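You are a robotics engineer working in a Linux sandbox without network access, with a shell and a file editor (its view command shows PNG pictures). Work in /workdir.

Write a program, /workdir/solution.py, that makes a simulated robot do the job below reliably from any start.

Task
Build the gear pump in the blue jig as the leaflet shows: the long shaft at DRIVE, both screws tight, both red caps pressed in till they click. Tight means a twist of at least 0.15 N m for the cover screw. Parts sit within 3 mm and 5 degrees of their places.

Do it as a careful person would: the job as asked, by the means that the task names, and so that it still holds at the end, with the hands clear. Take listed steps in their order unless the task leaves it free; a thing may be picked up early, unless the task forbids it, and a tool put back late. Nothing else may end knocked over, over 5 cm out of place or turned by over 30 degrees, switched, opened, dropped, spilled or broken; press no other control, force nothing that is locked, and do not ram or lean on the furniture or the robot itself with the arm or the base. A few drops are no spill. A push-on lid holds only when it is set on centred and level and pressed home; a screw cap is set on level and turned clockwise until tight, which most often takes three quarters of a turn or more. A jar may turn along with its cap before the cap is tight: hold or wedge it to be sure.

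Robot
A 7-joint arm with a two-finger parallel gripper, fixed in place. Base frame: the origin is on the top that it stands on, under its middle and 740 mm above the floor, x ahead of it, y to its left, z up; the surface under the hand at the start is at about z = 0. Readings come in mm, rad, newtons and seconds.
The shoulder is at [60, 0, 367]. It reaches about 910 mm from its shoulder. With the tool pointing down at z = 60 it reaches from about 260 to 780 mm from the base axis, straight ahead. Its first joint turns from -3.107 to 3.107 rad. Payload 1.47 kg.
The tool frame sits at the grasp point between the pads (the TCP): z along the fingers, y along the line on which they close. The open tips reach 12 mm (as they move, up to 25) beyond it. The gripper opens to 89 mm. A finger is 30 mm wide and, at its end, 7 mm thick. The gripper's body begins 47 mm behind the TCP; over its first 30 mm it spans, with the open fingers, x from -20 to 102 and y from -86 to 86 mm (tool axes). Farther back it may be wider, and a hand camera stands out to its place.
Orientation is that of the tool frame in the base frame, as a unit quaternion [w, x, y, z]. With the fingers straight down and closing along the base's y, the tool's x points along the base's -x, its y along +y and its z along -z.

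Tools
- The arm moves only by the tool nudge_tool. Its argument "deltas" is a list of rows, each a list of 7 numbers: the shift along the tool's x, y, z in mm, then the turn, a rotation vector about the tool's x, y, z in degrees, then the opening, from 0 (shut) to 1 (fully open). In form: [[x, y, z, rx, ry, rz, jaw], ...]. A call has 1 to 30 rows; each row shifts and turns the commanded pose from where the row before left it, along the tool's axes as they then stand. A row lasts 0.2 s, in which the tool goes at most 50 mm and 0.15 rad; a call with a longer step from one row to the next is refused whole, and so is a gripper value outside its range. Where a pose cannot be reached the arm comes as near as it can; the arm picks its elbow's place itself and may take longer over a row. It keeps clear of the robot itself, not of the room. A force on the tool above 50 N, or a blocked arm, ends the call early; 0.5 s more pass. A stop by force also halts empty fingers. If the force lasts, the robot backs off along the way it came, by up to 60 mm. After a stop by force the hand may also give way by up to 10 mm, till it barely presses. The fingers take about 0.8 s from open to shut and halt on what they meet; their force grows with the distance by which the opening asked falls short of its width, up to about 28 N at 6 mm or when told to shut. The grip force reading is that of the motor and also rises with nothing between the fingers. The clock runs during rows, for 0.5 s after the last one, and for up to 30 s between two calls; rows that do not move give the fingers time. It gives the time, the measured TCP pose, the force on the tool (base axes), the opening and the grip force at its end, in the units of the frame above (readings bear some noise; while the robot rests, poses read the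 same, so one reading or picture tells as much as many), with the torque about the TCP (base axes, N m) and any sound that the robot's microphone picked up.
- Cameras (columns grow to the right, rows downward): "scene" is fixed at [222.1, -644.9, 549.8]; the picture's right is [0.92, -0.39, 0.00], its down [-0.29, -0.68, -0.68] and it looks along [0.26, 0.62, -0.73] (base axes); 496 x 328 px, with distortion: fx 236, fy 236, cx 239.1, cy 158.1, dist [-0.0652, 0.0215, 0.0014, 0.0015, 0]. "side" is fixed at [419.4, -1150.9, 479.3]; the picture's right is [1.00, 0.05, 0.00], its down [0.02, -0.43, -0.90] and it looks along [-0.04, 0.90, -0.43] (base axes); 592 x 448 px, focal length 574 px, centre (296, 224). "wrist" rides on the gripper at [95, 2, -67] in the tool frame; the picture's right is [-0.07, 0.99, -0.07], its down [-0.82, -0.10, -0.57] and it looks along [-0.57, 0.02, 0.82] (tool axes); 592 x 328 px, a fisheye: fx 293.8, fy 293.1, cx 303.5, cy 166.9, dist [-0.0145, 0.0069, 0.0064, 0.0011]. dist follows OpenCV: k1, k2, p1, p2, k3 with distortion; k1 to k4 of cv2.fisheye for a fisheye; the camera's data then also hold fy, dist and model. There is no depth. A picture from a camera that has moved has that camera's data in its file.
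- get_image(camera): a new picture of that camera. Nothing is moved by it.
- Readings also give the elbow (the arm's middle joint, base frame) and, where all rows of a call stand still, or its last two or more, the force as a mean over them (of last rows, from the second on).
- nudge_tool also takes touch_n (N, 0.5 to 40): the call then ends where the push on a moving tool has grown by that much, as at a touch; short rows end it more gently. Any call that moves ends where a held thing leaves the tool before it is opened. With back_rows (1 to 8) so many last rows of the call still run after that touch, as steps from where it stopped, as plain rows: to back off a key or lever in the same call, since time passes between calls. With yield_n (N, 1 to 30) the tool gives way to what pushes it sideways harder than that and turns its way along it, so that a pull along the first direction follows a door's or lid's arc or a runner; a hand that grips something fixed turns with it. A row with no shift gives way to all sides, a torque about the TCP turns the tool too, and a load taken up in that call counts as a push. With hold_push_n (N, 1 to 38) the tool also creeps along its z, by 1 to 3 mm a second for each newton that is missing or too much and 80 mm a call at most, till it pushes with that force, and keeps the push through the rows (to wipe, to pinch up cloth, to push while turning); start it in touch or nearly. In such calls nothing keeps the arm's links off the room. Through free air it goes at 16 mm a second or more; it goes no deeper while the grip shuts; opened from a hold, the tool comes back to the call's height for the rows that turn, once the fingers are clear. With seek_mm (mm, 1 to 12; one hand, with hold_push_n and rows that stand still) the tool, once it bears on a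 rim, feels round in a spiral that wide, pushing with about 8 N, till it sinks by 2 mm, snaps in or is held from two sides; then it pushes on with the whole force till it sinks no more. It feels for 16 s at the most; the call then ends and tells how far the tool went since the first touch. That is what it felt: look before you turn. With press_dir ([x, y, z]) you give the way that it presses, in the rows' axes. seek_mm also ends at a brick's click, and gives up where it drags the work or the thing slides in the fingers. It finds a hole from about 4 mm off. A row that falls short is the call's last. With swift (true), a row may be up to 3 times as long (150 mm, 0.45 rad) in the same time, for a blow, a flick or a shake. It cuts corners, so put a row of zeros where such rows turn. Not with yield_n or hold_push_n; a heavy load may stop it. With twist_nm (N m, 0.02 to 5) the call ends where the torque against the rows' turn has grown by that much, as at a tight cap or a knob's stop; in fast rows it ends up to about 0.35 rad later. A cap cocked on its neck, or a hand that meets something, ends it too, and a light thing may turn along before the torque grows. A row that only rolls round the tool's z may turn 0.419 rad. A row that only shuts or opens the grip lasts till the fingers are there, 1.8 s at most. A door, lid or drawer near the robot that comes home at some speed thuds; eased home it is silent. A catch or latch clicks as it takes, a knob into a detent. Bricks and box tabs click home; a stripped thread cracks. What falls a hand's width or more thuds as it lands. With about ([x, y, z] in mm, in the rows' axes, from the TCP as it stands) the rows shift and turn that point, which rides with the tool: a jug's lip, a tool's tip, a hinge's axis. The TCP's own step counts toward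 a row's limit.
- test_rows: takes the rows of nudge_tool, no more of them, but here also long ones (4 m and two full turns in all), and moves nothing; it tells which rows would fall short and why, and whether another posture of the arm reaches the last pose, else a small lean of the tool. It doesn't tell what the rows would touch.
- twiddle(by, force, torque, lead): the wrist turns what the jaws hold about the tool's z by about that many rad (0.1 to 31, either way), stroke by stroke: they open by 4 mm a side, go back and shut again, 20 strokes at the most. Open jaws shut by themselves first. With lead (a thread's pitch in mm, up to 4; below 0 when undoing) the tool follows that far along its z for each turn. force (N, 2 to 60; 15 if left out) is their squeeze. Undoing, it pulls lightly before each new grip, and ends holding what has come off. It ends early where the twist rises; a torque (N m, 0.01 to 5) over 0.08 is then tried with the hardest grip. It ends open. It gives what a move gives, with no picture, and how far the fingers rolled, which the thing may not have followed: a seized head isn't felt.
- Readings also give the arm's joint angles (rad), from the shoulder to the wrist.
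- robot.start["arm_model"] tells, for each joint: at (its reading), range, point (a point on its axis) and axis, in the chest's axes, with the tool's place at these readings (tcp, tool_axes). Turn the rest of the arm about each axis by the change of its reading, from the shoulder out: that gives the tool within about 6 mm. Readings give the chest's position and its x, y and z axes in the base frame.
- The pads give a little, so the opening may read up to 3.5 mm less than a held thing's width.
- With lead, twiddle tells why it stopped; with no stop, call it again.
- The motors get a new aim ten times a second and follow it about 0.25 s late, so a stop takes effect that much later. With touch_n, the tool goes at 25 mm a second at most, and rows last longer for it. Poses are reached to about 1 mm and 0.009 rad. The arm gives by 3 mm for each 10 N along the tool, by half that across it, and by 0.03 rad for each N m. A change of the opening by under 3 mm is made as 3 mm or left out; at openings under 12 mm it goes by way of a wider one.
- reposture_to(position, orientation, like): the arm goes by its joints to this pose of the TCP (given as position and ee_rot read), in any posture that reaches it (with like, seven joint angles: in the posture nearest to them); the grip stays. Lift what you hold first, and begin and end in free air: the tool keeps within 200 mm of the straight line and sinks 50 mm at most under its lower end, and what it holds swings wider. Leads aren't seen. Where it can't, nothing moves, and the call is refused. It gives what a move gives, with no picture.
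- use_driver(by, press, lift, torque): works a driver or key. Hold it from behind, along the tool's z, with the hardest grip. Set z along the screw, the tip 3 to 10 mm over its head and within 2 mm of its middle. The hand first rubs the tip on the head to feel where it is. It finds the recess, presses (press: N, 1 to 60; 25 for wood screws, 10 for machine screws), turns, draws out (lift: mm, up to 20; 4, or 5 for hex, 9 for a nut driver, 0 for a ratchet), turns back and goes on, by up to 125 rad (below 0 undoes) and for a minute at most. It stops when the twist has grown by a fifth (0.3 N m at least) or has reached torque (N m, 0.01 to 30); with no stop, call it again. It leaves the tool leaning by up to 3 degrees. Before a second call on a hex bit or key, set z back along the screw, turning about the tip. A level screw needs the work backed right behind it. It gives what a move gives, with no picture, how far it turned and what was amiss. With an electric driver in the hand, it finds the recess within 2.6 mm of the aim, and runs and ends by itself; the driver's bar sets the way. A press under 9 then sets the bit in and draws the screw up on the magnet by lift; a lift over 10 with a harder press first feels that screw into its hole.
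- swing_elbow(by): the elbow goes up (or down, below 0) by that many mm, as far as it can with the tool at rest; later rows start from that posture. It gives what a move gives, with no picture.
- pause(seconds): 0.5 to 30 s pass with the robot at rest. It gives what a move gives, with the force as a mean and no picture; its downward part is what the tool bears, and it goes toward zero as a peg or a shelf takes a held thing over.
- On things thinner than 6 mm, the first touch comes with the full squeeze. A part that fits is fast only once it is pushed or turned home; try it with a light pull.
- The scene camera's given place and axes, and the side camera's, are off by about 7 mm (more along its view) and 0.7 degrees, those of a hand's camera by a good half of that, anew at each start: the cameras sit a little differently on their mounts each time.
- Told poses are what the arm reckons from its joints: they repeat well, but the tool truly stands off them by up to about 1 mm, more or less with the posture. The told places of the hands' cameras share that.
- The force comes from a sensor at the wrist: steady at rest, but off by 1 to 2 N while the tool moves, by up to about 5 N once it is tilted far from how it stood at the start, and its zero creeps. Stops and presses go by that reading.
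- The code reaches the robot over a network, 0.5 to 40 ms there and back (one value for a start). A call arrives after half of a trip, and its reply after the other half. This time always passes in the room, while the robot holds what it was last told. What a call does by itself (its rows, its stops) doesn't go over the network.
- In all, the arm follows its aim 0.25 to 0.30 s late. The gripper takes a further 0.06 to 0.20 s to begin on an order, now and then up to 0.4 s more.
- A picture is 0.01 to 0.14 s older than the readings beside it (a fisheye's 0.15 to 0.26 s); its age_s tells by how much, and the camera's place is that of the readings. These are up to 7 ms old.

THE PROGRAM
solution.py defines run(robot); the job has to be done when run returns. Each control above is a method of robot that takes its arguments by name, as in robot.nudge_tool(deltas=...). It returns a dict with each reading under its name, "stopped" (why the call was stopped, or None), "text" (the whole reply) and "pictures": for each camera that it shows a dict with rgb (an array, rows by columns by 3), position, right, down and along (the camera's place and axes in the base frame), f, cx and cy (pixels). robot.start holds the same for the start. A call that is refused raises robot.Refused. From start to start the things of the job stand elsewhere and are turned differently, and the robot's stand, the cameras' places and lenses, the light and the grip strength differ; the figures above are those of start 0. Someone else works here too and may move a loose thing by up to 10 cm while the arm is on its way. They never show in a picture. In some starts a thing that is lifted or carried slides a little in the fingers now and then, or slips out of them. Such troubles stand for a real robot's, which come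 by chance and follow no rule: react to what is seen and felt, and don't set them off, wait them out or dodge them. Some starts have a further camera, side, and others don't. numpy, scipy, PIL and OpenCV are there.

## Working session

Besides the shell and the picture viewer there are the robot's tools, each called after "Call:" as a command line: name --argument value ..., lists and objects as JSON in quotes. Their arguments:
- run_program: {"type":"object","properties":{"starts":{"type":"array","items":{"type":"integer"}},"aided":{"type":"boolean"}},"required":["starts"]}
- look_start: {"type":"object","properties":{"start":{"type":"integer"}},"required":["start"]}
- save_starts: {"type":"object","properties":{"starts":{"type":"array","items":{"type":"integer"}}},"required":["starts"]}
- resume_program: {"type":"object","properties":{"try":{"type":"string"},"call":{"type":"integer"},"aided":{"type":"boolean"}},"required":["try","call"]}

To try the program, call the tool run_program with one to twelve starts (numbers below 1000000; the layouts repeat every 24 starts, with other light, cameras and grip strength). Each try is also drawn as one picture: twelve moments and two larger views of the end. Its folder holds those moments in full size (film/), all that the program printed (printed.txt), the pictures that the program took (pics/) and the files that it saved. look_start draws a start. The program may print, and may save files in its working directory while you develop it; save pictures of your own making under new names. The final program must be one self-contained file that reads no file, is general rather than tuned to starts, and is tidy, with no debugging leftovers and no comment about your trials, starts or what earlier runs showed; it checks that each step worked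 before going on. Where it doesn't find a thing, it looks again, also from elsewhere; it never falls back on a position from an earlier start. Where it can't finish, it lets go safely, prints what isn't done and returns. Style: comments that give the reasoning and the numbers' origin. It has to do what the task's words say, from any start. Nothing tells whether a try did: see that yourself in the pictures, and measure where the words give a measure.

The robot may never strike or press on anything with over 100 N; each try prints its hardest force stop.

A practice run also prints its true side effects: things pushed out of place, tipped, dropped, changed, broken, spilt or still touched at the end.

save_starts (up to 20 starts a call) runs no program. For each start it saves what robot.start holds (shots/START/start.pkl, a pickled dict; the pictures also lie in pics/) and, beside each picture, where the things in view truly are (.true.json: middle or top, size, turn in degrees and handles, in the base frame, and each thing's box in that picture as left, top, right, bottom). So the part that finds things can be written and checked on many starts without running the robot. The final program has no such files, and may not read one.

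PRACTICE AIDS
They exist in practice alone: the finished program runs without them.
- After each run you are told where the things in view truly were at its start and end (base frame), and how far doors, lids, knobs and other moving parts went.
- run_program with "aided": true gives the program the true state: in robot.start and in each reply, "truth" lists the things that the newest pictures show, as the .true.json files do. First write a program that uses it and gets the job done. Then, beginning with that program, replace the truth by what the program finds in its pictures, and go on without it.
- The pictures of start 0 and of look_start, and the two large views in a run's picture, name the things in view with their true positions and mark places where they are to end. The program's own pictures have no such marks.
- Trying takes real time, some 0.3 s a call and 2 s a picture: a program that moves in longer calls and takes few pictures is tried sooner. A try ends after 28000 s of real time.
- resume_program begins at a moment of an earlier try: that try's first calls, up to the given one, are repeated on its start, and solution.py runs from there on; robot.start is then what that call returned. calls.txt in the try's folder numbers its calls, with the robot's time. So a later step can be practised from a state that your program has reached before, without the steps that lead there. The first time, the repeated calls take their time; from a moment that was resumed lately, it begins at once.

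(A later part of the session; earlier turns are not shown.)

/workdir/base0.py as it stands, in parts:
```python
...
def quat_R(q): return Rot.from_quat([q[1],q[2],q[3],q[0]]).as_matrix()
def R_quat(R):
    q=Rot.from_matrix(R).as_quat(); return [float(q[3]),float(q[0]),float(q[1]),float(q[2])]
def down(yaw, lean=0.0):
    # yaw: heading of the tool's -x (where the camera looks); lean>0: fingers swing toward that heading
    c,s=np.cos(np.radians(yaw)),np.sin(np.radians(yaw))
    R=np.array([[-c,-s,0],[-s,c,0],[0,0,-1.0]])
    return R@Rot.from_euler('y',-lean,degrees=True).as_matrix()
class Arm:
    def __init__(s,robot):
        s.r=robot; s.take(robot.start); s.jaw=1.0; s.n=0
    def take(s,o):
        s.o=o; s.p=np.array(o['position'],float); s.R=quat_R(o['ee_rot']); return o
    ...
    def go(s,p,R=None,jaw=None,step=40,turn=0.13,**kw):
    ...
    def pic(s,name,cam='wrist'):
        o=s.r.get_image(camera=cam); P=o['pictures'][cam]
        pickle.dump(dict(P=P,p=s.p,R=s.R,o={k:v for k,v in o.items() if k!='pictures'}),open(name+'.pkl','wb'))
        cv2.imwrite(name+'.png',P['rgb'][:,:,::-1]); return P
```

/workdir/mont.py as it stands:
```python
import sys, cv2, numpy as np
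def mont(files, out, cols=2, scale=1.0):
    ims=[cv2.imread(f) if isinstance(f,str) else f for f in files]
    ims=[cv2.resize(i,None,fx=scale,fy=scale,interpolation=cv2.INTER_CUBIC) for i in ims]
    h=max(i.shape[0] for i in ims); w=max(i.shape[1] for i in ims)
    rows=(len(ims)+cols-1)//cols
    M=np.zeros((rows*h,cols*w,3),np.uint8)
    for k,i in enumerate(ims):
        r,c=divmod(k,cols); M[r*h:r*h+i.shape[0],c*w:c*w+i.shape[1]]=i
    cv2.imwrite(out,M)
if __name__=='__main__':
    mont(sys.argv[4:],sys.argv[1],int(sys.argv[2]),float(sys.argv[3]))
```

```bash
cd /workdir; cat > tools.py <<'EOF'
import numpy as np, cv2, pickle, json
from scipy.spatial.transform import Rotation as Rot
np.set_printoptions(precision=2, suppress=True, linewidth=160)
def proj(P,X):
    A=np.array([P['right'],P['down'],P['along']]); c=(np.asarray(X,float)-P['position'])@A.T
    x,y,z=c[...,0],c[...,1],c[...,2]; m=P.get('model')
    if m=='fisheye':
        r=np.hypot(x,y)+1e-9; t=np.arctan2(r,z); k=P['dist']; t2=t*t
        s=t*(1+t2*(k[0]+t2*(k[1]+t2*(k[2]+t2*k[3]))))/r; u,v=x*s,y*s
    else:
        u,v=x/z,y/z
        if m=='radial':
            k1,k2,p1,p2,k3=P['dist']; r2=u*u+v*v; s=1+r2*(k1+r2*(k2+r2*k3))
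            u,v=u*s+2*p1*u*v+p2*(r2+2*u*u),v*s+p1*(r2+2*v*v)+2*p2*u*v
    return np.stack([P['cx']+P['f']*u,P['cy']+P.get('fy',P['f'])*v],-1)
def ortho(P,c,yaw,w,h,res=0.2,grid=10):
    a=np.radians(yaw); ex=np.array([np.cos(a),np.sin(a),0]); ey=np.array([-ex[1],ex[0],0])
    u=(np.arange(int(w/res))+.5)*res-w/2; v=h/2-(np.arange(int(h/res))+.5)*res
    X=np.array(c,float)+u[None,:,None]*ex+v[:,None,None]*ey
    q=proj(P,X).astype(np.float32)
    im=cv2.remap(np.ascontiguousarray(P['rgb'][:,:,::-1]),q[...,0],q[...,1],cv2.INTER_CUBIC)
    if grid:
        o=im.copy()
        for x in np.arange(-200,201,grid):
            col=(0,0,255) if x==0 else (0,255,255)
            cv2.line(o,(int((x+w/2)/res),0),(int((x+w/2)/res),9999),col,1); cv2.line(o,(0,int((h/2-x)/res)),(9999,int((h/2-x)/res)),col,1)
        im=cv2.addWeighted(im,.75,o,.25,0)
    return im
def gam(im,g=0.6): return (255*(im/255.)**g).astype(np.uint8)
def L(run,n): 
    import glob
    return pickle.load(open(glob.glob(f'/workdir/runs/{run:03d}_*/{n}.pkl')[0],'rb'))
EOF
python3 - <<'EOF'
from tools import *
from mont import mont
ims=[ortho(L(4,'plate0')['P'],[342,-153,18],149,120,90,.15),gam(ortho(L(4,'cover0')['P'],[159,-193,17],-30,120,90,.15)),ortho(L(4,'house1')['P'],[196,-393,18],-89,120,90,.15),ortho(L(4,'jig3')['P'],[345,-335,8],-46,160,120,.2)]
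mont(ims,'v/a.png',2)
EOF
```

```text
(no output)
```

View /workdir/v/a.png

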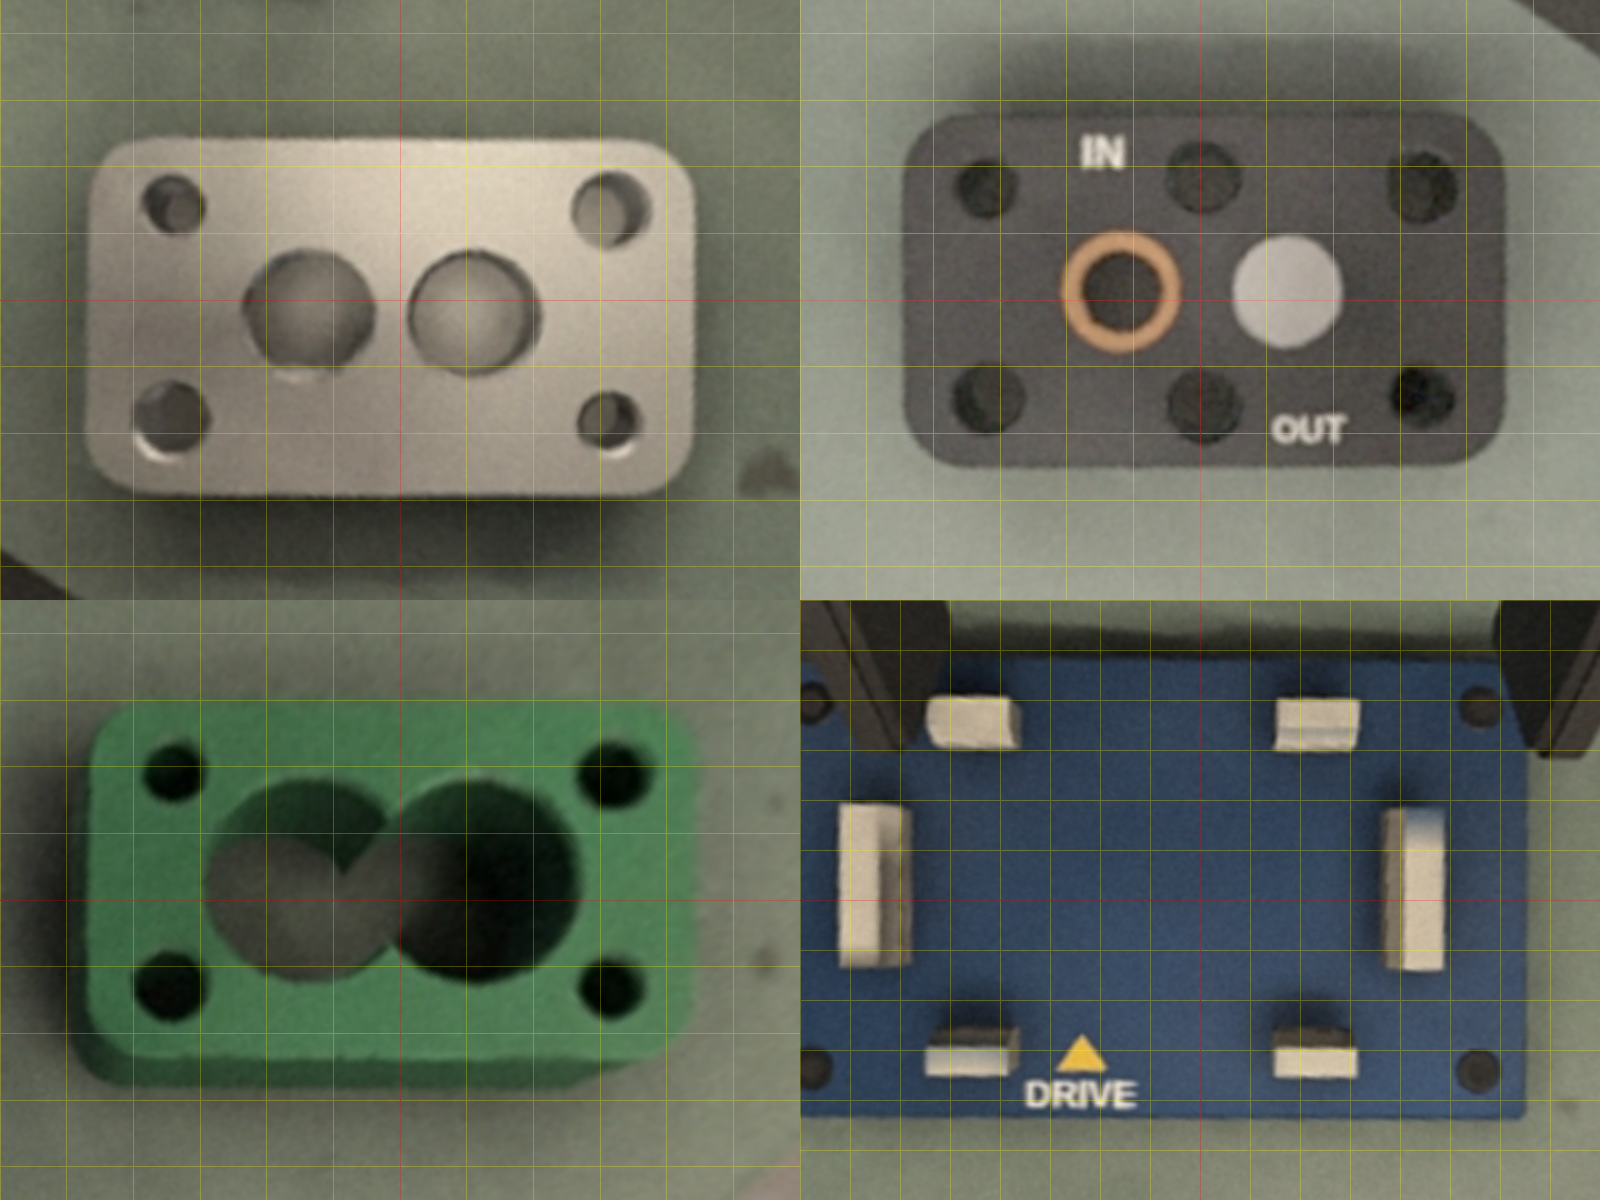

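```bash
cd /workdir; cat > kin0.py <<'EOF'
def rot_about(axes, angles):
    return Rot.from_rotvec(np.asarray(angles)[..., None] * axes).as_matrix()
class Kin:
    def __init__(s, start):
        m = start['arm_model']
        C = np.array(start['chest axes']).T; c = np.array(start['chest position'])
        s.at = np.array(m['at']); s.lo, s.hi = np.array(m['range']).T
        s.pt = np.array(m['point']) @ C.T + c; s.ax = np.array(m['axis']) @ C.T
        s.ax /= np.linalg.norm(s.ax, axis=1)[:, None]
        s.p0 = np.array(start['position']); s.R0 = quat_R(start['ee_rot'])
    def fk(s, q):
        q = np.atleast_2d(q); n = len(q)
        R = np.tile(np.eye(3), (n, 1, 1)); t = np.zeros((n, 3)); P = []; A = []
        for j in range(7):
            P.append(R @ s.pt[j] + t); A.append(R @ s.ax[j])
            Rj = rot_about(s.ax[j], q[:, j] - s.at[j])
            t = t + np.einsum('nij,nj->ni', R, s.pt[j] - Rj @ s.pt[j]); R = R @ Rj
        return R @ s.p0 + t, R @ s.R0, np.stack(P, 1), np.stack(A, 1)
    def ik(s, p, R, q, iters=60):
        q = np.array(np.atleast_2d(q), float); p = np.broadcast_to(p, (len(q), 3)); R = np.broadcast_to(R, (len(q), 3, 3))
        for it in range(iters):
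            pp, RR, P, A = s.fk(q)
            e = np.c_[(p - pp) / 300, Rot.from_matrix(R @ RR.transpose(0, 2, 1)).as_rotvec()]
            J = np.concatenate([np.cross(A, pp[:, None] - P) / 300, A], 2).transpose(0, 2, 1)
            Ji = J.transpose(0, 2, 1) @ np.linalg.inv(J @ J.transpose(0, 2, 1) + 1e-3 * np.eye(6))
            g = np.zeros_like(q); g[:, 2] = -0.3 * q[:, 2] * (it < iters - 10)
            dq = np.einsum('nij,nj->ni', Ji, e - np.einsum('nij,nj->ni', J, g)) + g
            dq *= np.minimum(1, 0.4 / (np.abs(dq).max(1, keepdims=True) + 1e-9))
            q = np.clip(q + dq, s.lo + .05, s.hi - .05)
        return q, np.linalg.norm(e, axis=1) * 300
    def solve(s, p, R):
        a = np.arctan2(p[1], p[0] - 60)
        seeds = np.array([[a, .3, 0, 1.8, q5, 1.2, q7] for q5 in (-1, 0, 1) for q7 in (-2, 0, 2)])
        q, e = s.ik(p, R, seeds)
        c = (e > 1) * 100 + np.abs(q[:, 2]) + .3 * np.abs(q[:, 4]) + .1 * np.abs(q[:, 6])
        k = c.argmin(); return q[k], e[k]
EOF
cat >> base0.py <<'EOF'
    def post(s,p,R):
        q,e=s.K.solve(np.array(p,float),R)
        try: o=s.take(s.r.reposture_to(position=[float(x) for x in p],orientation=R_quat(R),like=[float(x) for x in q]))
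        except s.r.Refused as ex: print('refused',p,q,e,ex); return None
        print('post',np.array(p),'->',s.p,'rot err',np.degrees(Rot.from_matrix(R.T@s.R).as_rotvec()),'q',q,round(e,1),o['joint angles'],o['stopped'],'t',o['time'])
        return o
    def grip(s,jaw):
        s.jaw=jaw; o=s.take(s.r.nudge_tool(deltas=[[0,0,0,0,0,0,jaw]]*2)); return o
EOF
sed -i "s/s.r=robot; s.take(robot.start); s.jaw=1.0; s.n=0/s.r=robot; s.take(robot.start); s.jaw=1.0; s.n=0; s.K=Kin(robot.start) if 'arm_model' in robot.start else None/; s/o={k:v for k,v in o.items() if k!='pictures'}/o={k:v for k,v in s.o.items() if k!='pictures'}/" base0.py
cat base0.py kin0.py > solution.py; cat >> solution.py <<'EOF'
def run(robot):
    a=Arm(robot)
    cam=np.array([95,2,-67.])
    def view(name,t,yaw,lean=-35,d=160):
        R=down(yaw,lean); look=R@np.array([-0.57,0.02,0.82])
        p=np.array(t)-look*d-R@cam
        if a.post(p,R): a.pic(name)
    a.post([380,-300,300],down(135,0))
    J=[334,-333,8]
    k=0
    for yaw,lean,d in [(135,0,200),(135,-30,190),(180,0,200),(225,0,200),(225,15,220),(135,15,220),(90,0,200),(45,0,200),(45,-20,200),(135,0,300)]:
        view(f'cal{k}',J,yaw,lean,d); k+=1
    a.post([250,-290,120],down(135,0))
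    for jaw in (1,.8,.6,.4,.2,.1,0):
        a.go([250,-290,35],down(135,0),jaw=jaw); a.grip(jaw); a.pic(f'jaw{int(jaw*10)}')
        o=a.go([250,-290,0],step=3,touch_n=3)
        o=a.take(robot.pause(seconds=0.5)); print('touch',jaw,o['width'],a.p,o['contact_force'],o['wrist_torque'])
    a.go([250,-290,200],jaw=1)
    for k,yaw in enumerate((0,180,90)):
        a.post([400,-560,230],down(yaw+(5 if yaw==0 else 0),0)); a.pic(f'hand{k}','side'); a.pic(f'hands{k}','scene')
    a.grip(0.1); a.pic('hand3','side')
    # horizontal tool at the jig, from the free side
    a.post([334,-333,200],down(135,0))
    a.post([334,-333,200],down(224,-40))
    a.post([334,-333,150],down(224,-80)); a.pic('hor0'); a.pic('hor0s','side');a.pic('hor0c','scene')
    o=a.go([334,-333,90]); print(o['joint angles']); a.pic('hor1'); a.pic('hor1s','side')
EOF
```

```text
(no output)
```

Call:
run_program --starts '[0]'

```text
start 0: the program ran to its end; ended at 75 s after 78 calls; force stops 0; side effects: none; picture: runs/006_start0/film.png
truly, at the start (base frame, mm): pump end plate middle [342.0, -153.0, 9.0], turned 149.0 degrees; pump housing middle [196.0, -393.0, 9.0], turned -89.0 degrees; drive gear middle [283.0, -495.0, 34.0], turned 156.0 degrees; idler gear middle [419.0, -570.0, 27.0], turned -46.0 degrees; pump cover middle [159.0, -193.0, 9.0], turned -30.0 degrees; bearing bush middle [317.0, -226.0, 7.0], turned 28.0 degrees; pump dowel middle [435.0, -456.0, 25.0], turned -46.0 degrees; bearing bush middle [330.0, -565.0, 7.0], turned -9.0 degrees; pump dowel middle [466.0, -488.0, 25.0], turned -46.0 degrees; cover screw middle [445.0, -400.0, 5.0], turned -140.0 degrees; cover screw middle [480.0, -621.0, 5.0], turned 113.0 degrees; port cap middle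 [425.0, -273.0, 8.0], turned 129.0 degrees; port cap middle [525.0, -420.0, 18.0], turned -46.0 degrees; leaflet middle [598.0, -152.0, 132.0], turned -40.0 degrees; yellow hex key middle [608.0, -500.0, 62.0], turned -46.0 degrees
truly, at the end (base frame, mm): pump end plate middle [342.0, -153.0, 9.0], turned 149.0 degrees; pump housing middle [196.0, -393.0, 9.0], turned -89.0 degrees; drive gear middle [283.0, -495.0, 34.0], turned 156.0 degrees; idler gear middle [419.0, -570.0, 27.0], turned -46.0 degrees; pump cover middle [159.0, -193.0, 9.0], turned -30.0 degrees; bearing bush middle [317.0, -226.0, 7.0], turned 28.0 degrees; pump dowel middle [435.0, -456.0, 25.0], turned -46.0 degrees; bearing bush middle [330.0, -565.0, 7.0], turned -9.0 degrees; pump dowel middle [466.0, -488.0, 25.0], turned -46.0 degrees; cover screw middle [445.0, -400.0, 5.0], turned -140.0 degrees; cover screw middle [480.0, -621.0, 5.0], turned 113.0 degrees; port cap middle [425.0, -273.0, 8.0], turned 129.0 degrees; port cap middle [525.0, -420.0, 18.0], turned -46.0 degrees; leaflet middle [598.0, -152.0, 132.0], turned -40.0 degrees; yellow hex key middle [608.0, -500.0, 62.0], turned -46.0 degrees
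] stopped in row 2: the force on the tool changed by as much as was asked; the commanded pose now lies on the row's line, as far along as the tool got [0.1, 0.4, 0.3] 18.0 t 45.0
touch 0.2 18.0 [ 249.7 -289.8   34.9] [0.1, 0.4, 0.4] [-0.04, 0.01, 0.0]
go [ 250 -290   35] -> [ 250.6 -290.6   34.9] rot err [ 0.06 -0.15  0.03] None [0.1, 0.4, 0.0] 8.0 t 47.3
go [ 250 -290    0] -> [ 250.7 -290.7   34.8] rot err [ 0.11 -0.04 -0.  ] stopped in row 2: the force on the tool changed by as much as was asked; the commanded pose now lies on the row's line, as far along as the tool got [-0.1, 0.3, 0.2] 8.0 t 49.2
touch 0.1 8.0 [ 250.7 -290.7   34.8] [0.1, 0.4, 0.4] [-0.06, 0.0, -0.01]
go [ 250 -290   35] -> [ 249.9 -290.4   34.8] rot err [ 0.06 -0.15  0.03] None [0.1, 0.2, 0.0] 0.0 t 51.4
go [ 250 -290    0] -> [ 250.2 -289.8   34.2] rot err [0. 0. 0.] stopped in row 2: the force on the tool changed by as much as was asked; the commanded pose now lies on the row's line, as far along as the tool got [0.4, 0.1, -0.1] 0.0 t 53.3
touch 0 0.0 [ 250.2 -289.9   34.2] [0.3, 0.0, 0.2] [0.01, 0.04, 0.0]
go [ 250 -290  200] -> [ 249.2 -289.1  199.7] rot err [ 0.19  0.17 -0.11] None [0.2, -0.3, -0.2] 88.8 t 55.9
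post [ 400 -560  230] -> [ 400.  -559.9  229.7] rot err [ 0.01 -0.23 -0.16] q [-1.03  0.73 -0.    1.27  0.    1.14  2.03] 0.0 [-1.03, 0.733, 0.005, 1.271, -0.002, 1.136, 2.028] None t 59.1
post [ 400 -560  230] -> [ 400.1 -560.4  229.6] rot err [ 0.11 -0.11 -0.  ] q [-1.03  0.74  0.    1.26  0.    1.14 -1.02] 0.0 [-1.033, 0.738, 0.012, 1.26, -0.01, 1.145, -1.019] None t 63.3
post [ 400 -560  230] -> [ 400.2 -560.   229.6] rot err [-0.08 -0.08  0.16] q [-1.03  0.74 -0.    1.27  0.    1.14  0.55] 0.0 [-1.007, 0.737, -0.028, 1.265, 0.021, 1.141, 0.538] None t 65.8
post [ 334 -333  200] -> [ 334.7 -332.7  199.9] rot err [ 0.04  0.11 -0.23] q [-0.88  0.07  0.    2.36  0.    0.71 -0.1 ] 0.0 [-0.908, 0.07, 0.026, 2.36, -0.003, 0.71, -0.096] None t 69.5
post [ 334 -333  200] -> [ 334.1 -333.5  200. ] rot err [0.06 0.13 0.01] q [-1.18  0.26  0.    2.17  0.72  1.13 -2.41] 0.0 [-1.185, 0.265, 0.007, 2.173, 0.723, 1.127, -2.412] None t 72.8
post [ 334 -333  150] -> [ 334.3 -333.6  150. ] rot err [ 0.13 -0.23  0.01] q [-1.39  0.82  0.    1.83  0.97  1.67 -2.74] 0.0 [-1.391, 0.822, 0.005, 1.827, 0.967, 1.67, -2.733] None t 74.2
go [ 334 -333   90] -> [ 334.1 -333.    90.4] rot err [-0.19  0.23 -0.07] None [-0.6, -0.1, 0.2] 8.0 t 75.2
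[-1.393, 0.986, 0.012, 1.738, 0.963, 1.625, -2.791]
```

```bash
cd /workdir; cat runs/005_start0/printed.txt | cut -c1-260 | head -30
```

```text
cat: runs/005_start0/printed.txt: No such file or directory
```

```bash
cd /workdir; grep -E "^(touch|go|refused)" runs/006_start0/printed.txt | cut -c1-130 | head -16; python3 - <<'EOF'
from tools import *
from mont import mont
def toolview(d,plane,w=300,h=400,res=.5):
    u=(np.arange(int(w/res))+.5)*res-w/2; v=(np.arange(int(h/res))+.5)*res-h+40
    X=d['p']+u[None,:,None]*d['R'][:,plane]+v[:,None,None]*d['R'][:,2]
    q=proj(d['P'],X).astype(np.float32)
    im=cv2.remap(np.ascontiguousarray(d['P']['rgb'][:,:,::-1]),q[...,0],q[...,1],cv2.INTER_CUBIC); o=im.copy()
    for x in np.arange(-400,201,20):
        col=(0,0,255) if x%100==0 else (0,255,255)
        cv2.line(o,(int((x+w/2)/res),0),(int((x+w/2)/res),9999),col,1); cv2.line(o,(0,int((h-40+x)/res)),(9999,int((h-40+x)/res)),col,1)
    return gam(cv2.addWeighted(im,.75,o,.25,0),.7)
mont([toolview(L(6,'hand1'),0),toolview(L(6,'hand2'),1),toolview(L(6,'hand3'),1),cv2.imread('runs/006_start0/hor1s.png'),cv2.imread('runs/006_start0/hor1.png'),cv2.imread('runs/006_start0/jaw1.png')],'v/a.png',3)
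im=cv2.imread('v/a.png'); cv2.imwrite('v/a.png',im[:1250])
EOF
```

```text
go [ 250 -290   35] -> [ 249.5 -290.5   34.7] rot err [ 0.02 -0.26  0.03] None [0.8, 0.1, -0.2] 88.8 t 24.4
go [ 250 -290    0] -> [ 249.9 -289.9   12. ] rot err [-0.06  0.15  0.  ] stopped in row 10: the force on the tool changed by as m
touch 1 88.8 [ 249.8 -290.1   12. ] [0.5, 0.6, 0.5] [-0.03, 0.02, 0.01]
go [ 250 -290   35] -> [ 250.4 -290.3   35.1] rot err [-0.51 -0.04 -0.08] None [0.0, -0.1, -0.1] 70.8 t 30.1
go [ 250 -290    0] -> [ 250.7 -290.3   28.4] rot err [0.15 0.06 0.  ] stopped in row 4: the force on the tool changed by as much 
touch 0.8 70.8 [ 250.7 -290.3   28.4] [-0.3, 0.3, 0.9] [-0.04, -0.04, 0.01]
go [ 250 -290   35] -> [ 249.1 -289.8   34.6] rot err [ 0.06 -0.15  0.18] None [0.2, -0.1, -0.3] 52.8 t 34.6
go [ 250 -290    0] -> [ 249.3 -290.    29.2] rot err [0. 0. 0.] stopped in row 4: the force on the tool changed by as much as was
touch 0.6 52.8 [ 249.3 -290.    29.2] [0.2, 0.6, -0.3] [-0.05, 0.05, 0.01]
go [ 250 -290   35] -> [ 250.3 -290.1   35.2] rot err [ 0.06 -0.15  0.18] None [-0.2, 0.3, 0.1] 36.0 t 39.0
go [ 250 -290    0] -> [ 250.2 -290.1   34.3] rot err [0. 0. 0.] stopped in row 2: the force on the tool changed by as much as was
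touch 0.4 36.0 [ 250.2 -290.1   34.3] [0.1, 0.0, 0.2] [0.01, 0.03, 0.0]
go [ 250 -290   35] -> [ 249.6 -289.9   34.9] rot err [-0.14  0.55  0.13] None [-0.4, 0.0, 1.1] 18.0 t 43.2
go [ 250 -290    0] -> [ 249.6 -289.8   34.9] rot err [0. 0. 0.] stopped in row 2: the force on the tool changed by as much as was
touch 0.2 18.0 [ 249.7 -289.8   34.9] [0.1, 0.4, 0.4] [-0.04, 0.01, 0.0]
go [ 250 -290   35] -> [ 250.6 -290.6   34.9] rot err [ 0.06 -0.15  0.03] None [0.1, 0.4, 0.0] 8.0 t 47.3
```

View /workdir/v/a.png

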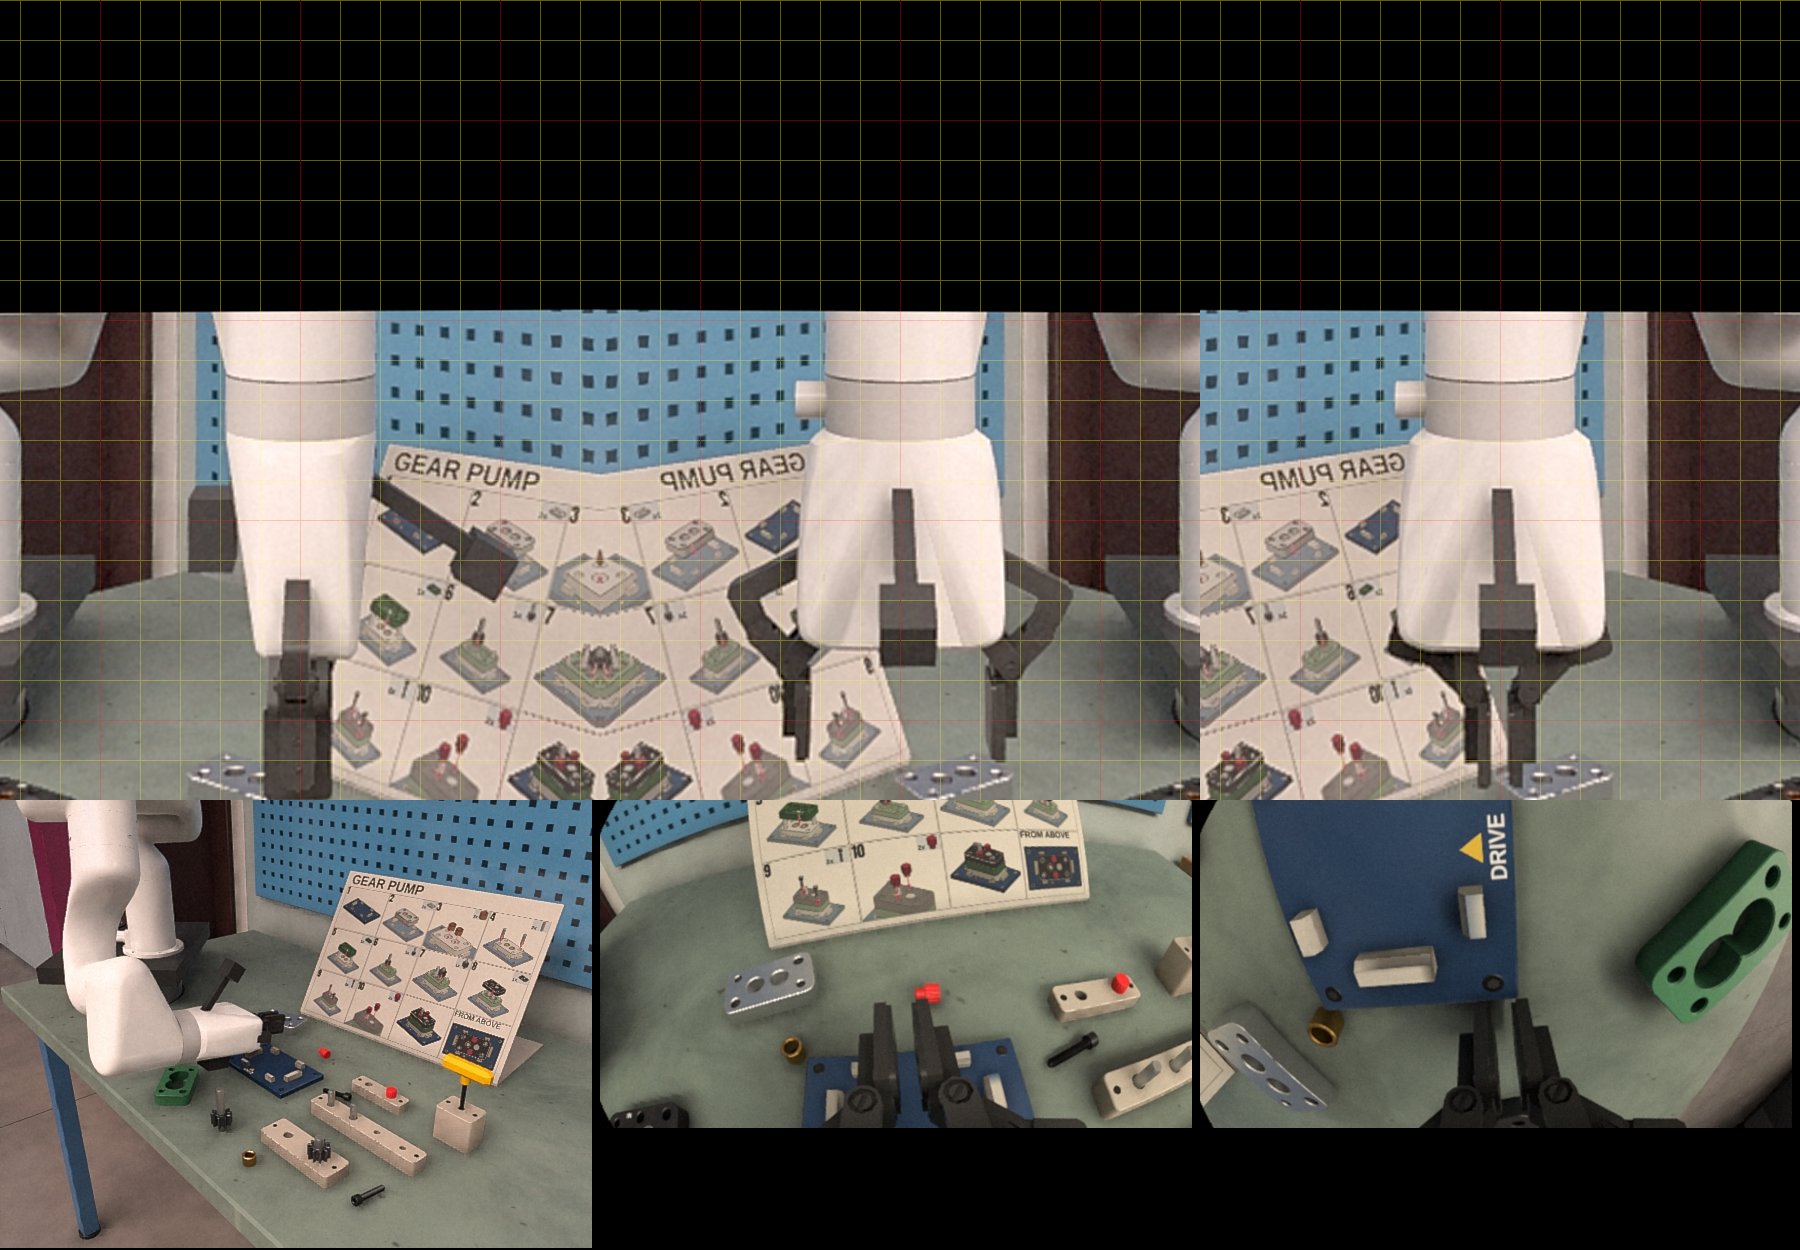

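```bash
cd /workdir; cat > ba0.py <<'EOF'
from tools import *
from mont import mont
from scipy.optimize import least_squares
V=[L(6,f'cal{k}') for k in range(10)]
ims=[ortho(d['P'],[335.5,-327.5,10],-46,170,116,.33) for d in V[:9]]
mont(ims,'v/a.png',3)
EOF
python3 ba0.py
```

```text
(no output)
```

View /workdir/v/a.png

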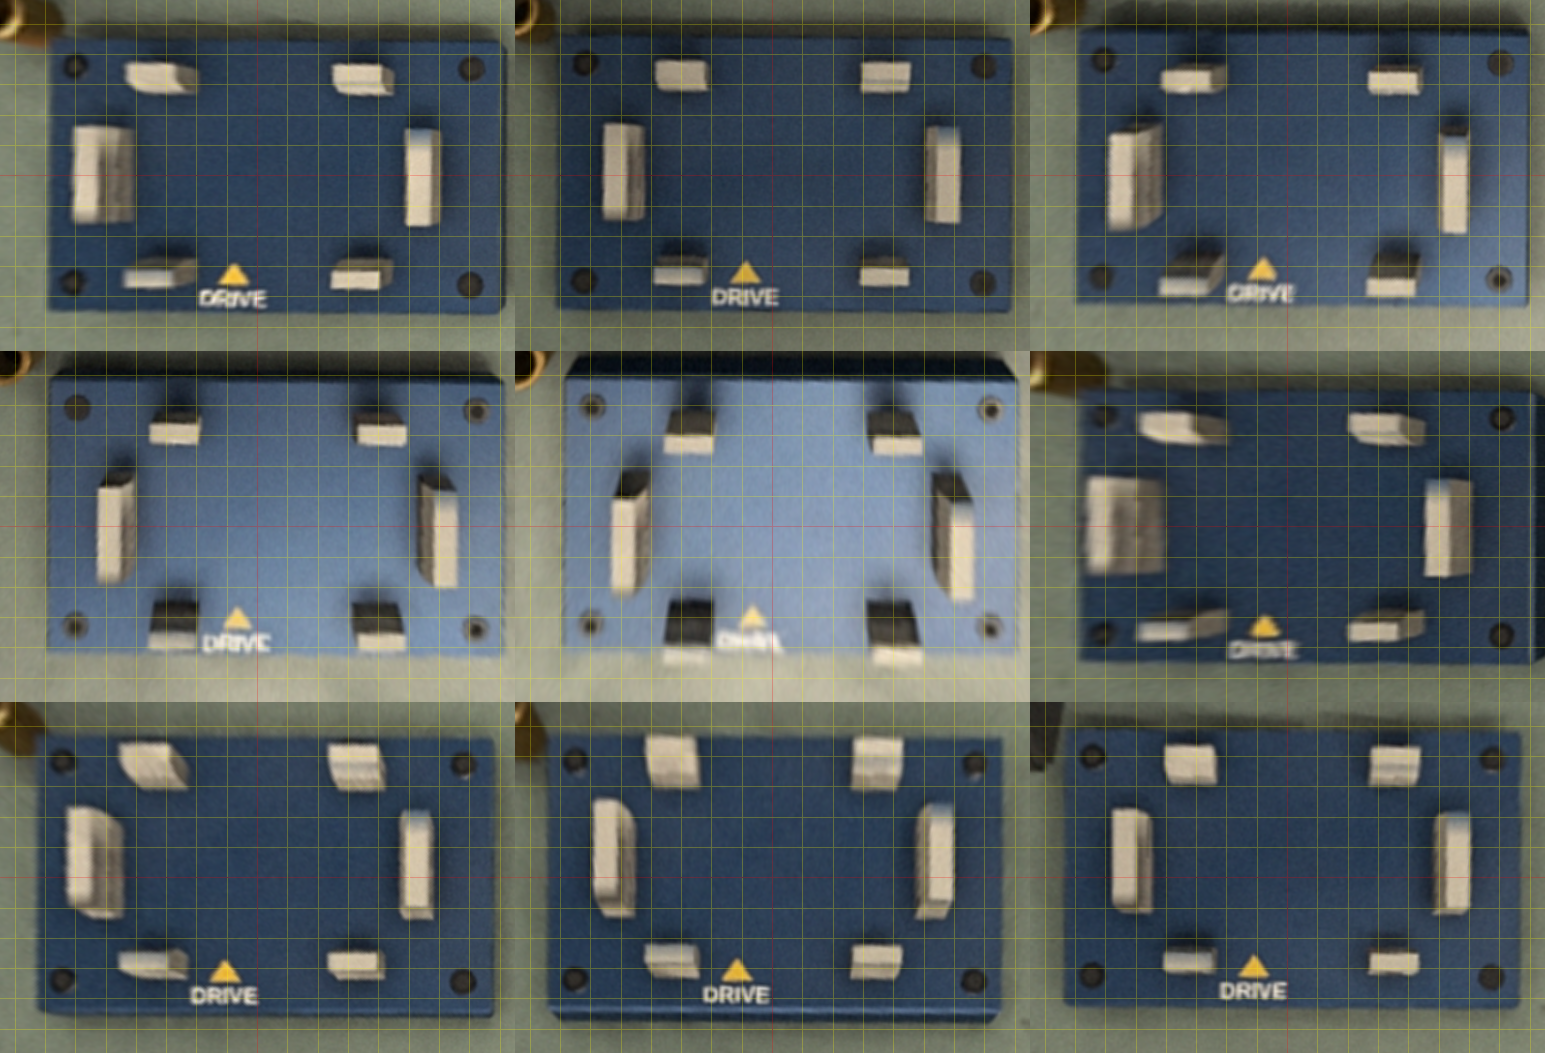

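```bash
cd /workdir; cat > ba0.py <<'EOF'
from tools import *
from mont import mont
from scipy.optimize import least_squares
from scipy.ndimage import map_coordinates
import sys
run=int(sys.argv[1]); V=[L(run,f'cal{k}') for k in range(10)]
def corr(P,m):
    Q=dict(P); A=np.array([P['right'],P['down'],P['along']])
    Q['position']=P['position']+m[:3]@A; A=Rot.from_rotvec(np.radians(m[3:6])).as_matrix()@A
    Q['right'],Q['down'],Q['along']=A; return Q
def circ(c,r,n,z):
    a=np.arange(n)*2*np.pi/n; o=np.c_[np.cos(a),np.sin(a),0*a]; return np.array([c[0],c[1],z])+r*o, np.c_[-o[:,1],o[:,0],0*a]
def seg(a,b,n):
    a=np.array(a,float);b=np.array(b,float); t=(np.arange(n)+.5)/n
    return a+t[:,None]*(b-a), np.tile((b-a)/np.linalg.norm(b-a),(n,1))
def jig(s):
    L_,W,sx,sy,sr,tx,ty,tw,th=s
    E=[circ((i*sx,j*sy),sr,16,0) for i in(-1,1) for j in(-1,1)]
    c=[(L_,-W),(L_,W),(-L_,W),(-L_,-W)]
    for k in range(4):
        a=np.array([*c[k],0]);b=np.array([*c[(k+1)%4],0]); u=(b-a)/np.linalg.norm(b-a)
        E.append(seg(a+4*u,b-4*u,20))
    t=[(tx-tw,ty,0),(tx+tw,ty,0),(tx,ty+th,0)]
    for k in range(3): E.append(seg(t[k],t[(k+1)%3],5))
    return np.vstack([e[0] for e in E]),np.vstack([e[1] for e in E])
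def seek(P,px,n,reach):
    im=cv2.GaussianBlur(P['rgb'].astype(np.float32),(0,0),.6)
    s=np.arange(-reach-1,reach+1.01,.25); t=np.c_[-n[:,1],n[:,0]]
    pr=0
    for k in(-.7,0,.7):
        q=(px[:,None]+s[None,:,None]*n[:,None]+k*t[:,None]).astype(np.float32)
        pr=pr+cv2.remap(im,q[...,0],q[...,1],cv2.INTER_CUBIC)/3
    g=np.linalg.norm(pr[:,4:]-pr[:,:-4],axis=2); s=s[2:-2]
    k=(g*np.exp(-.5*(s/reach)**2))[:,1:-1].argmax(1)+1; i=np.arange(len(k))
    for _ in range(3): k=np.clip(k+(g[i,k+1]>g[i,k])*1-(g[i,k-1]>g[i,k])*1,1,len(s)-2)
    a,b,c=g[i,k-1],g[i,k],g[i,k+1]
    off=s[k]+.25*np.clip(.5*(a-c)/(a-2*b+c-1e-6),-1,1)
    return off,np.clip(b/8,0,1)
def world(x,k=None):
    p,t=jig(x[10:19]); R=Rot.from_euler('z',x[3],degrees=True).as_matrix(); return p@R.T+x[:3],t@R.T
x=np.r_[335.5,-327.5,10,-46,np.zeros(6),75,45,66,36,4,-12.5,-37,5,7.5]
x0=x.copy()
for it,reach in enumerate((9,6,4,3,2,2,1.5,1.5)):
    F=[]
    for d in V:
        Q=corr(d['P'],x[4:10]); p,t=world(x); px=proj(Q,p); tt=proj(Q,p+.1*t)-px; tt/=np.linalg.norm(tt,axis=1)[:,None]; n=np.c_[tt[:,1],-tt[:,0]]
        off,w=seek(Q,px,n,reach)
        out=np.c_[t[:,1],-t[:,0],0*t[:,0]]; near=np.einsum('ij,ij->i',out,Q['position']-p)>0; near[:64]=0; near[144:]=0
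        F.append((px+off[:,None]*n,n,w*~near))
    def res(x):
        p,t=world(x); r=[((proj(corr(d['P'],x[4:10]),p)-f[0])*f[1]).sum(1)*f[2] for d,f in zip(V,F)]
        return np.r_[np.concatenate(r),(x-x0)[10:]*(30 if it<4 else .01)]
    S=least_squares(res,x,loss='cauchy',f_scale=max(.4,reach/4)); x=S.x
    print(reach,x,np.median(np.abs(S.fun[S.fun!=0])))
# per-view residual pose
for d,f in zip(V,F):
    def r1(y):
        z=x.copy(); z[:4]+=y; return ((proj(corr(d['P'],x[4:10]),world(z)[0])-f[0])*f[1]).sum(1)*f[2]
    S=least_squares(r1,np.zeros(4),loss='cauchy',f_scale=.4); S2=least_squares(lambda y:r1(np.r_[y[0],y[1],0,y[2]]),np.zeros(3),loss='cauchy',f_scale=.4); print(S.x,S2.x,np.median(np.abs(S.fun[S.fun!=0])).round(2))
np.save('mount0.npy',x)
EOF
python3 ba0.py 6
```

```text
9 [ 339.44 -327.9     9.94  -45.48   -4.08   -0.28    2.16    0.17   -0.57    0.64   74.28   44.46   66.01   36.04    3.89  -12.47  -37.      5.01    7.52] 1.4504728925134098
6 [ 339.99 -327.92    9.18  -45.27   -4.69    0.08    1.01    0.01   -0.64    0.91   75.12   44.99   66.     35.98    4.03  -12.49  -37.      5.01    7.52] 0.7592951231159741
4 [ 340.08 -327.92    9.11  -45.24   -4.87    0.29    0.74   -0.05   -0.67    0.92   75.34   45.01   66.     35.99    4.14  -12.5   -36.99    5.01    7.51] 0.6410885517379163
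3 [ 340.15 -327.93    9.01  -45.37   -4.89    0.26    0.79   -0.05   -0.66    0.79   75.44   45.01   66.     35.99    4.18  -12.5   -36.99    5.01    7.51] 0.5959915958010846
2 [ 340.09 -328.05    8.91  -45.31   -4.86    0.25    1.24   -0.06   -0.67    0.84   75.39   45.1    65.85   35.8     4.24  -12.29  -36.99    5.96    8.69] 0.5380719331729162
2 [ 340.1  -328.06    8.94  -45.34   -4.82    0.25    1.23   -0.06   -0.65    0.81   75.4    45.11   65.85   35.8     4.25  -12.26  -37.23    5.99    9.  ] 0.532319418918193
1.5 [ 340.11 -328.09    8.88  -45.37   -4.74    0.13    1.62   -0.04   -0.64    0.77   75.3    45.1    65.73   35.72    4.25  -12.24  -37.37    5.78    9.37] 0.503660896722987
1.5 [ 340.12 -328.09    8.88  -45.41   -4.69    0.08    1.27   -0.03   -0.62    0.74   75.42   45.17   65.85   35.78    4.26  -12.24  -37.58    5.91    9.61] 0.5140657127420447
[-0.26 -0.54 -0.83 -0.07] [ 0.04 -0.71 -0.07] 0.39
[ 0.16 -0.19 -0.37 -0.22] [ 0.2  -0.15 -0.19] 0.33
[-0.71  0.99 -0.78 -0.1 ] [-0.36  1.25 -0.1 ] 0.35
[-0.18 -0.06  0.23 -0.02] [-0.28 -0.13 -0.02] 0.31
[0.02 0.15 0.11 0.14] [-0.06  0.05  0.15] 0.27
[-0.15 -0.55 -0.09  0.1 ] [-0.09 -0.6   0.09] 0.31
[ 0.34  0.78 -0.11  0.14] [0.33 0.73 0.14] 0.35
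[-0.58  0.24 -0.51  0.05] [-0.76  0.01  0.02] 0.26
[ 0.43  0.16  0.06 -0.05] [ 0.44  0.18 -0.05] 0.2
[-0.17  0.46  0.11  0.04] [-0.22  0.49  0.04] 0.32
```

```bash
cd /workdir; cat base0.py kin0.py > solution.py; cat >> solution.py <<'EOF'
def run(robot):
    a=Arm(robot)
    cam=np.array([95,2,-67.])
    def view(name,t,yaw,lean=-35,d=160):
        R=down(yaw,lean); look=R@np.array([-0.57,0.02,0.82])
        p=np.array(t)-look*d-R@cam
        if a.post(p,R):
            p0=a.p; a.take(robot.pause(seconds=1)); print('  settle',a.p-p0); a.pic(name)
    a.post([380,-300,300],down(135,0))
    J=[340,-328,8]
    k=0
    for yaw,lean,d in [(135,0,200),(135,-30,190),(180,0,200),(225,0,200),(225,15,220),(135,15,220),(90,0,200),(45,0,200),(45,-20,200),(135,0,300)]:
        view(f'cal{k}',J,yaw,lean,d); k+=1
    a.post([340,-328,120],down(135,0))
    def nd(rows,**kw):
        p0,R0=a.p,a.R; a.take(robot.nudge_tool(deltas=rows,**kw)); print('nudge',np.sum(rows,0)[:6],len(rows),kw,'moved',R0.T@(a.p-p0),np.degrees(Rot.from_matrix(R0.T@a.R).as_rotvec()),a.o['time'],a.o['contact_force'],a.o['wrist_torque'])
    Z=[0,0,0,0,0,0,1]
    nd([Z]);nd([Z]*3)
    for d in (.2,.2,.2,.2,-.2,-.2,-.2,-.2,.5,.5,-.5,-.5,1,-1):
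        nd([[d,0,0,0,0,0,1]])
    for d in (.3,.3,.3,-.3,-.3,-.3):
        nd([[0,d,0,0,0,0,1]])
    for d in (30,-30,30,-30):
        nd([[0,0,d,0,0,0,1]]); nd([Z]*2)
    nd([[0,0,3,0,0,0,1]]*10,touch_n=3)
    nd([[0,0,-3,0,0,0,1]]*10,touch_n=3)
    nd([[0,0,1,0,0,0,1]]*10,touch_n=2)
    print(robot.test_rows(deltas=[[0,0,-900,0,0,0,1]]))
EOF
```

```text
(no output)
```

Call:
run_program --starts '[0]'

```text
start 0: the program ran to its end; ended at 68 s after 66 calls; force stops 0; side effects: none; picture: runs/007_start0/film.png
truly, at the start (base frame, mm): pump end plate middle [342.0, -153.0, 9.0], turned 149.0 degrees; pump housing middle [196.0, -393.0, 9.0], turned -89.0 degrees; drive gear middle [283.0, -495.0, 34.0], turned 156.0 degrees; idler gear middle [419.0, -570.0, 27.0], turned -46.0 degrees; pump cover middle [159.0, -193.0, 9.0], turned -30.0 degrees; bearing bush middle [317.0, -226.0, 7.0], turned 28.0 degrees; pump dowel middle [435.0, -456.0, 25.0], turned -46.0 degrees; bearing bush middle [330.0, -565.0, 7.0], turned -9.0 degrees; pump dowel middle [466.0, -488.0, 25.0], turned -46.0 degrees; cover screw middle [445.0, -400.0, 5.0], turned -140.0 degrees; cover screw middle [480.0, -621.0, 5.0], turned 113.0 degrees; port cap middle [425.0, -273.0, 8.0], turned 129.0 degrees; port cap middle [525.0, -420.0, 18.0], turned -46.0 degrees; leaflet middle [598.0, -152.0, 132.0], turned -40.0 degrees; yellow hex key middle [608.0, -500.0, 62.0], turned -46.0 degrees
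truly, at the end (base frame, mm): pump end plate middle [342.0, -153.0, 9.0], turned 149.0 degrees; pump housing middle [196.0, -393.0, 9.0], turned -89.0 degrees; drive gear middle [283.0, -495.0, 34.0], turned 156.0 degrees; idler gear middle [419.0, -570.0, 27.0], turned -46.0 degrees; pump cover middle [159.0, -193.0, 9.0], turned -30.0 degrees; bearing bush middle [317.0, -226.0, 7.0], turned 28.0 degrees; pump dowel middle [435.0, -456.0, 25.0], turned -46.0 degrees; bearing bush middle [330.0, -565.0, 7.0], turned -9.0 degrees; pump dowel middle [466.0, -488.0, 25.0], turned -46.0 degrees; cover screw middle [445.0, -400.0, 5.0], turned -140.0 degrees; cover screw middle [480.0, -621.0, 5.0], turned 113.0 degrees; port cap middle [425.0, -273.0, 8.0], turned 129.0 degrees; port cap middle [525.0, -420.0, 18.0], turned -46.0 degrees; leaflet middle [598.0, -152.0, 132.0], turned -40.0 degrees; yellow hex key middle [608.0, -500.0, 62.0], turned -46.0 degrees
 ] [-0.04 -0.11 -0.  ] 49.1 [0.2, 0.2, 0.0] [-0.02, 0.02, 0.0]
nudge [-1  0  0  0  0  0] 1 {} moved [-0.92  0.21  0.1 ] [0.04 0.11 0.  ] 49.9 [-0.2, -0.1, 0.3] [0.02, -0.04, 0.0]
nudge [0.  0.3 0.  0.  0.  0. ] 1 {} moved [ 0.   0.  -0.1] [0. 0. 0.] 50.6 [-0.1, -0.3, 0.1] [0.05, -0.02, 0.0]
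nudge [0.  0.3 0.  0.  0.  0. ] 1 {} moved [-0.  -0.   0.1] [-0.04 -0.11 -0.  ] 51.3 [-0.1, -0.1, 0.2] [0.02, -0.02, 0.0]
nudge [0.  0.3 0.  0.  0.  0. ] 1 {} moved [-0.   0.  -0.1] [0. 0. 0.] 52.0 [0.0, -0.2, 0.3] [0.03, -0.01, 0.0]
nudge [ 0.  -0.3  0.   0.   0.   0. ] 1 {} moved [0. 0. 0.] [0.04 0.11 0.  ] 52.7 [-0.1, 0.2, 0.0] [-0.02, -0.02, 0.0]
nudge [ 0.  -0.3  0.   0.   0.   0. ] 1 {} moved [0. 0. 0.] [0. 0. 0.] 53.5 [0.0, -0.1, 0.3] [0.01, -0.01, 0.0]
nudge [ 0.  -0.3  0.   0.   0.   0. ] 1 {} moved [0. 0. 0.] [-0.04 -0.11 -0.  ] 54.2 [0.1, -0.1, 0.4] [0.02, 0.0, 0.0]
nudge [ 0  0 30  0  0  0] 1 {} moved [ 0.67 -0.43 29.5 ] [0.04 0.11 0.  ] 54.9 [0.6, -0.2, 0.3] [0.04, 0.08, -0.01]
nudge [0 0 0 0 0 0] 2 {} moved [-0.71  0.    0.3 ] [-0.04 -0.11 -0.  ] 55.8 [0.0, 0.3, 0.5] [-0.04, -0.01, 0.0]
nudge [  0   0 -30   0   0   0] 1 {} moved [ -0.39  -0.28 -29.5 ] [0.04 0.11 0.  ] 56.5 [0.3, -0.2, 0.0] [0.03, 0.04, 0.0]
nudge [0 0 0 0 0 0] 2 {} moved [ 0.43  0.28 -0.5 ] [0. 0. 0.] 57.5 [0.1, 0.2, 0.1] [-0.02, 0.0, -0.01]
nudge [ 0  0 30  0  0  0] 1 {} moved [ 0.75 -0.27 30.  ] [-0.04 -0.11 -0.  ] 58.2 [-0.1, 0.9, -0.2] [-0.13, -0.02, -0.01]
nudge [0 0 0 0 0 0] 2 {} moved [-0.28  0.    0.  ] [0.04 0.11 0.  ] 59.1 [-0.3, 0.4, -0.1] [-0.05, -0.05, 0.0]
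nudge [  0   0 -30   0   0   0] 1 {} moved [ -1.04  -0.3  -29.4 ] [-0.04 -0.11 -0.  ] 59.8 [0.7, 0.1, 0.1] [0.0, 0.1, -0.02]
nudge [0 0 0 0 0 0] 2 {} moved [ 0.78  0.21 -0.  ] [0. 0. 0.] 60.8 [0.0, 0.1, 0.3] [-0.01, -0.02, -0.01]
nudge [ 0  0 30  0  0  0] 10 {'touch_n': 3} moved [-0.04  0.14 29.1 ] [0.04 0.11 0.  ] 63.3 [0.1, 0.0, -0.1] [0.0, 0.0, -0.02]
nudge [  0   0 -30   0   0   0] 10 {'touch_n': 3} moved [ -0.54   0.06 -30.  ] [0. 0. 0.] 65.8 [0.4, -0.1, 0.2] [0.02, 0.06, -0.01]
nudge [ 0  0 10  0  0  0] 10 {'touch_n': 2} moved [0.35 0.05 9.9 ] [-0.04 -0.11 -0.  ] 68.3 [0.3, 0.3, -0.1] [-0.04, 0.04, 0.0]
{'stopped': None, 'text': 'would fall short: row 1 (row 1: the arm is stretched; short by 347.0 mm and 0.0 rad; no clear posture reaches the last pose from here)', 'would fall short': 'row 1 (row 1: the arm is stretched; short by 347.0 mm and 0.0 rad; no clear posture reaches the last pose from here)', 'pictures': {}}
```

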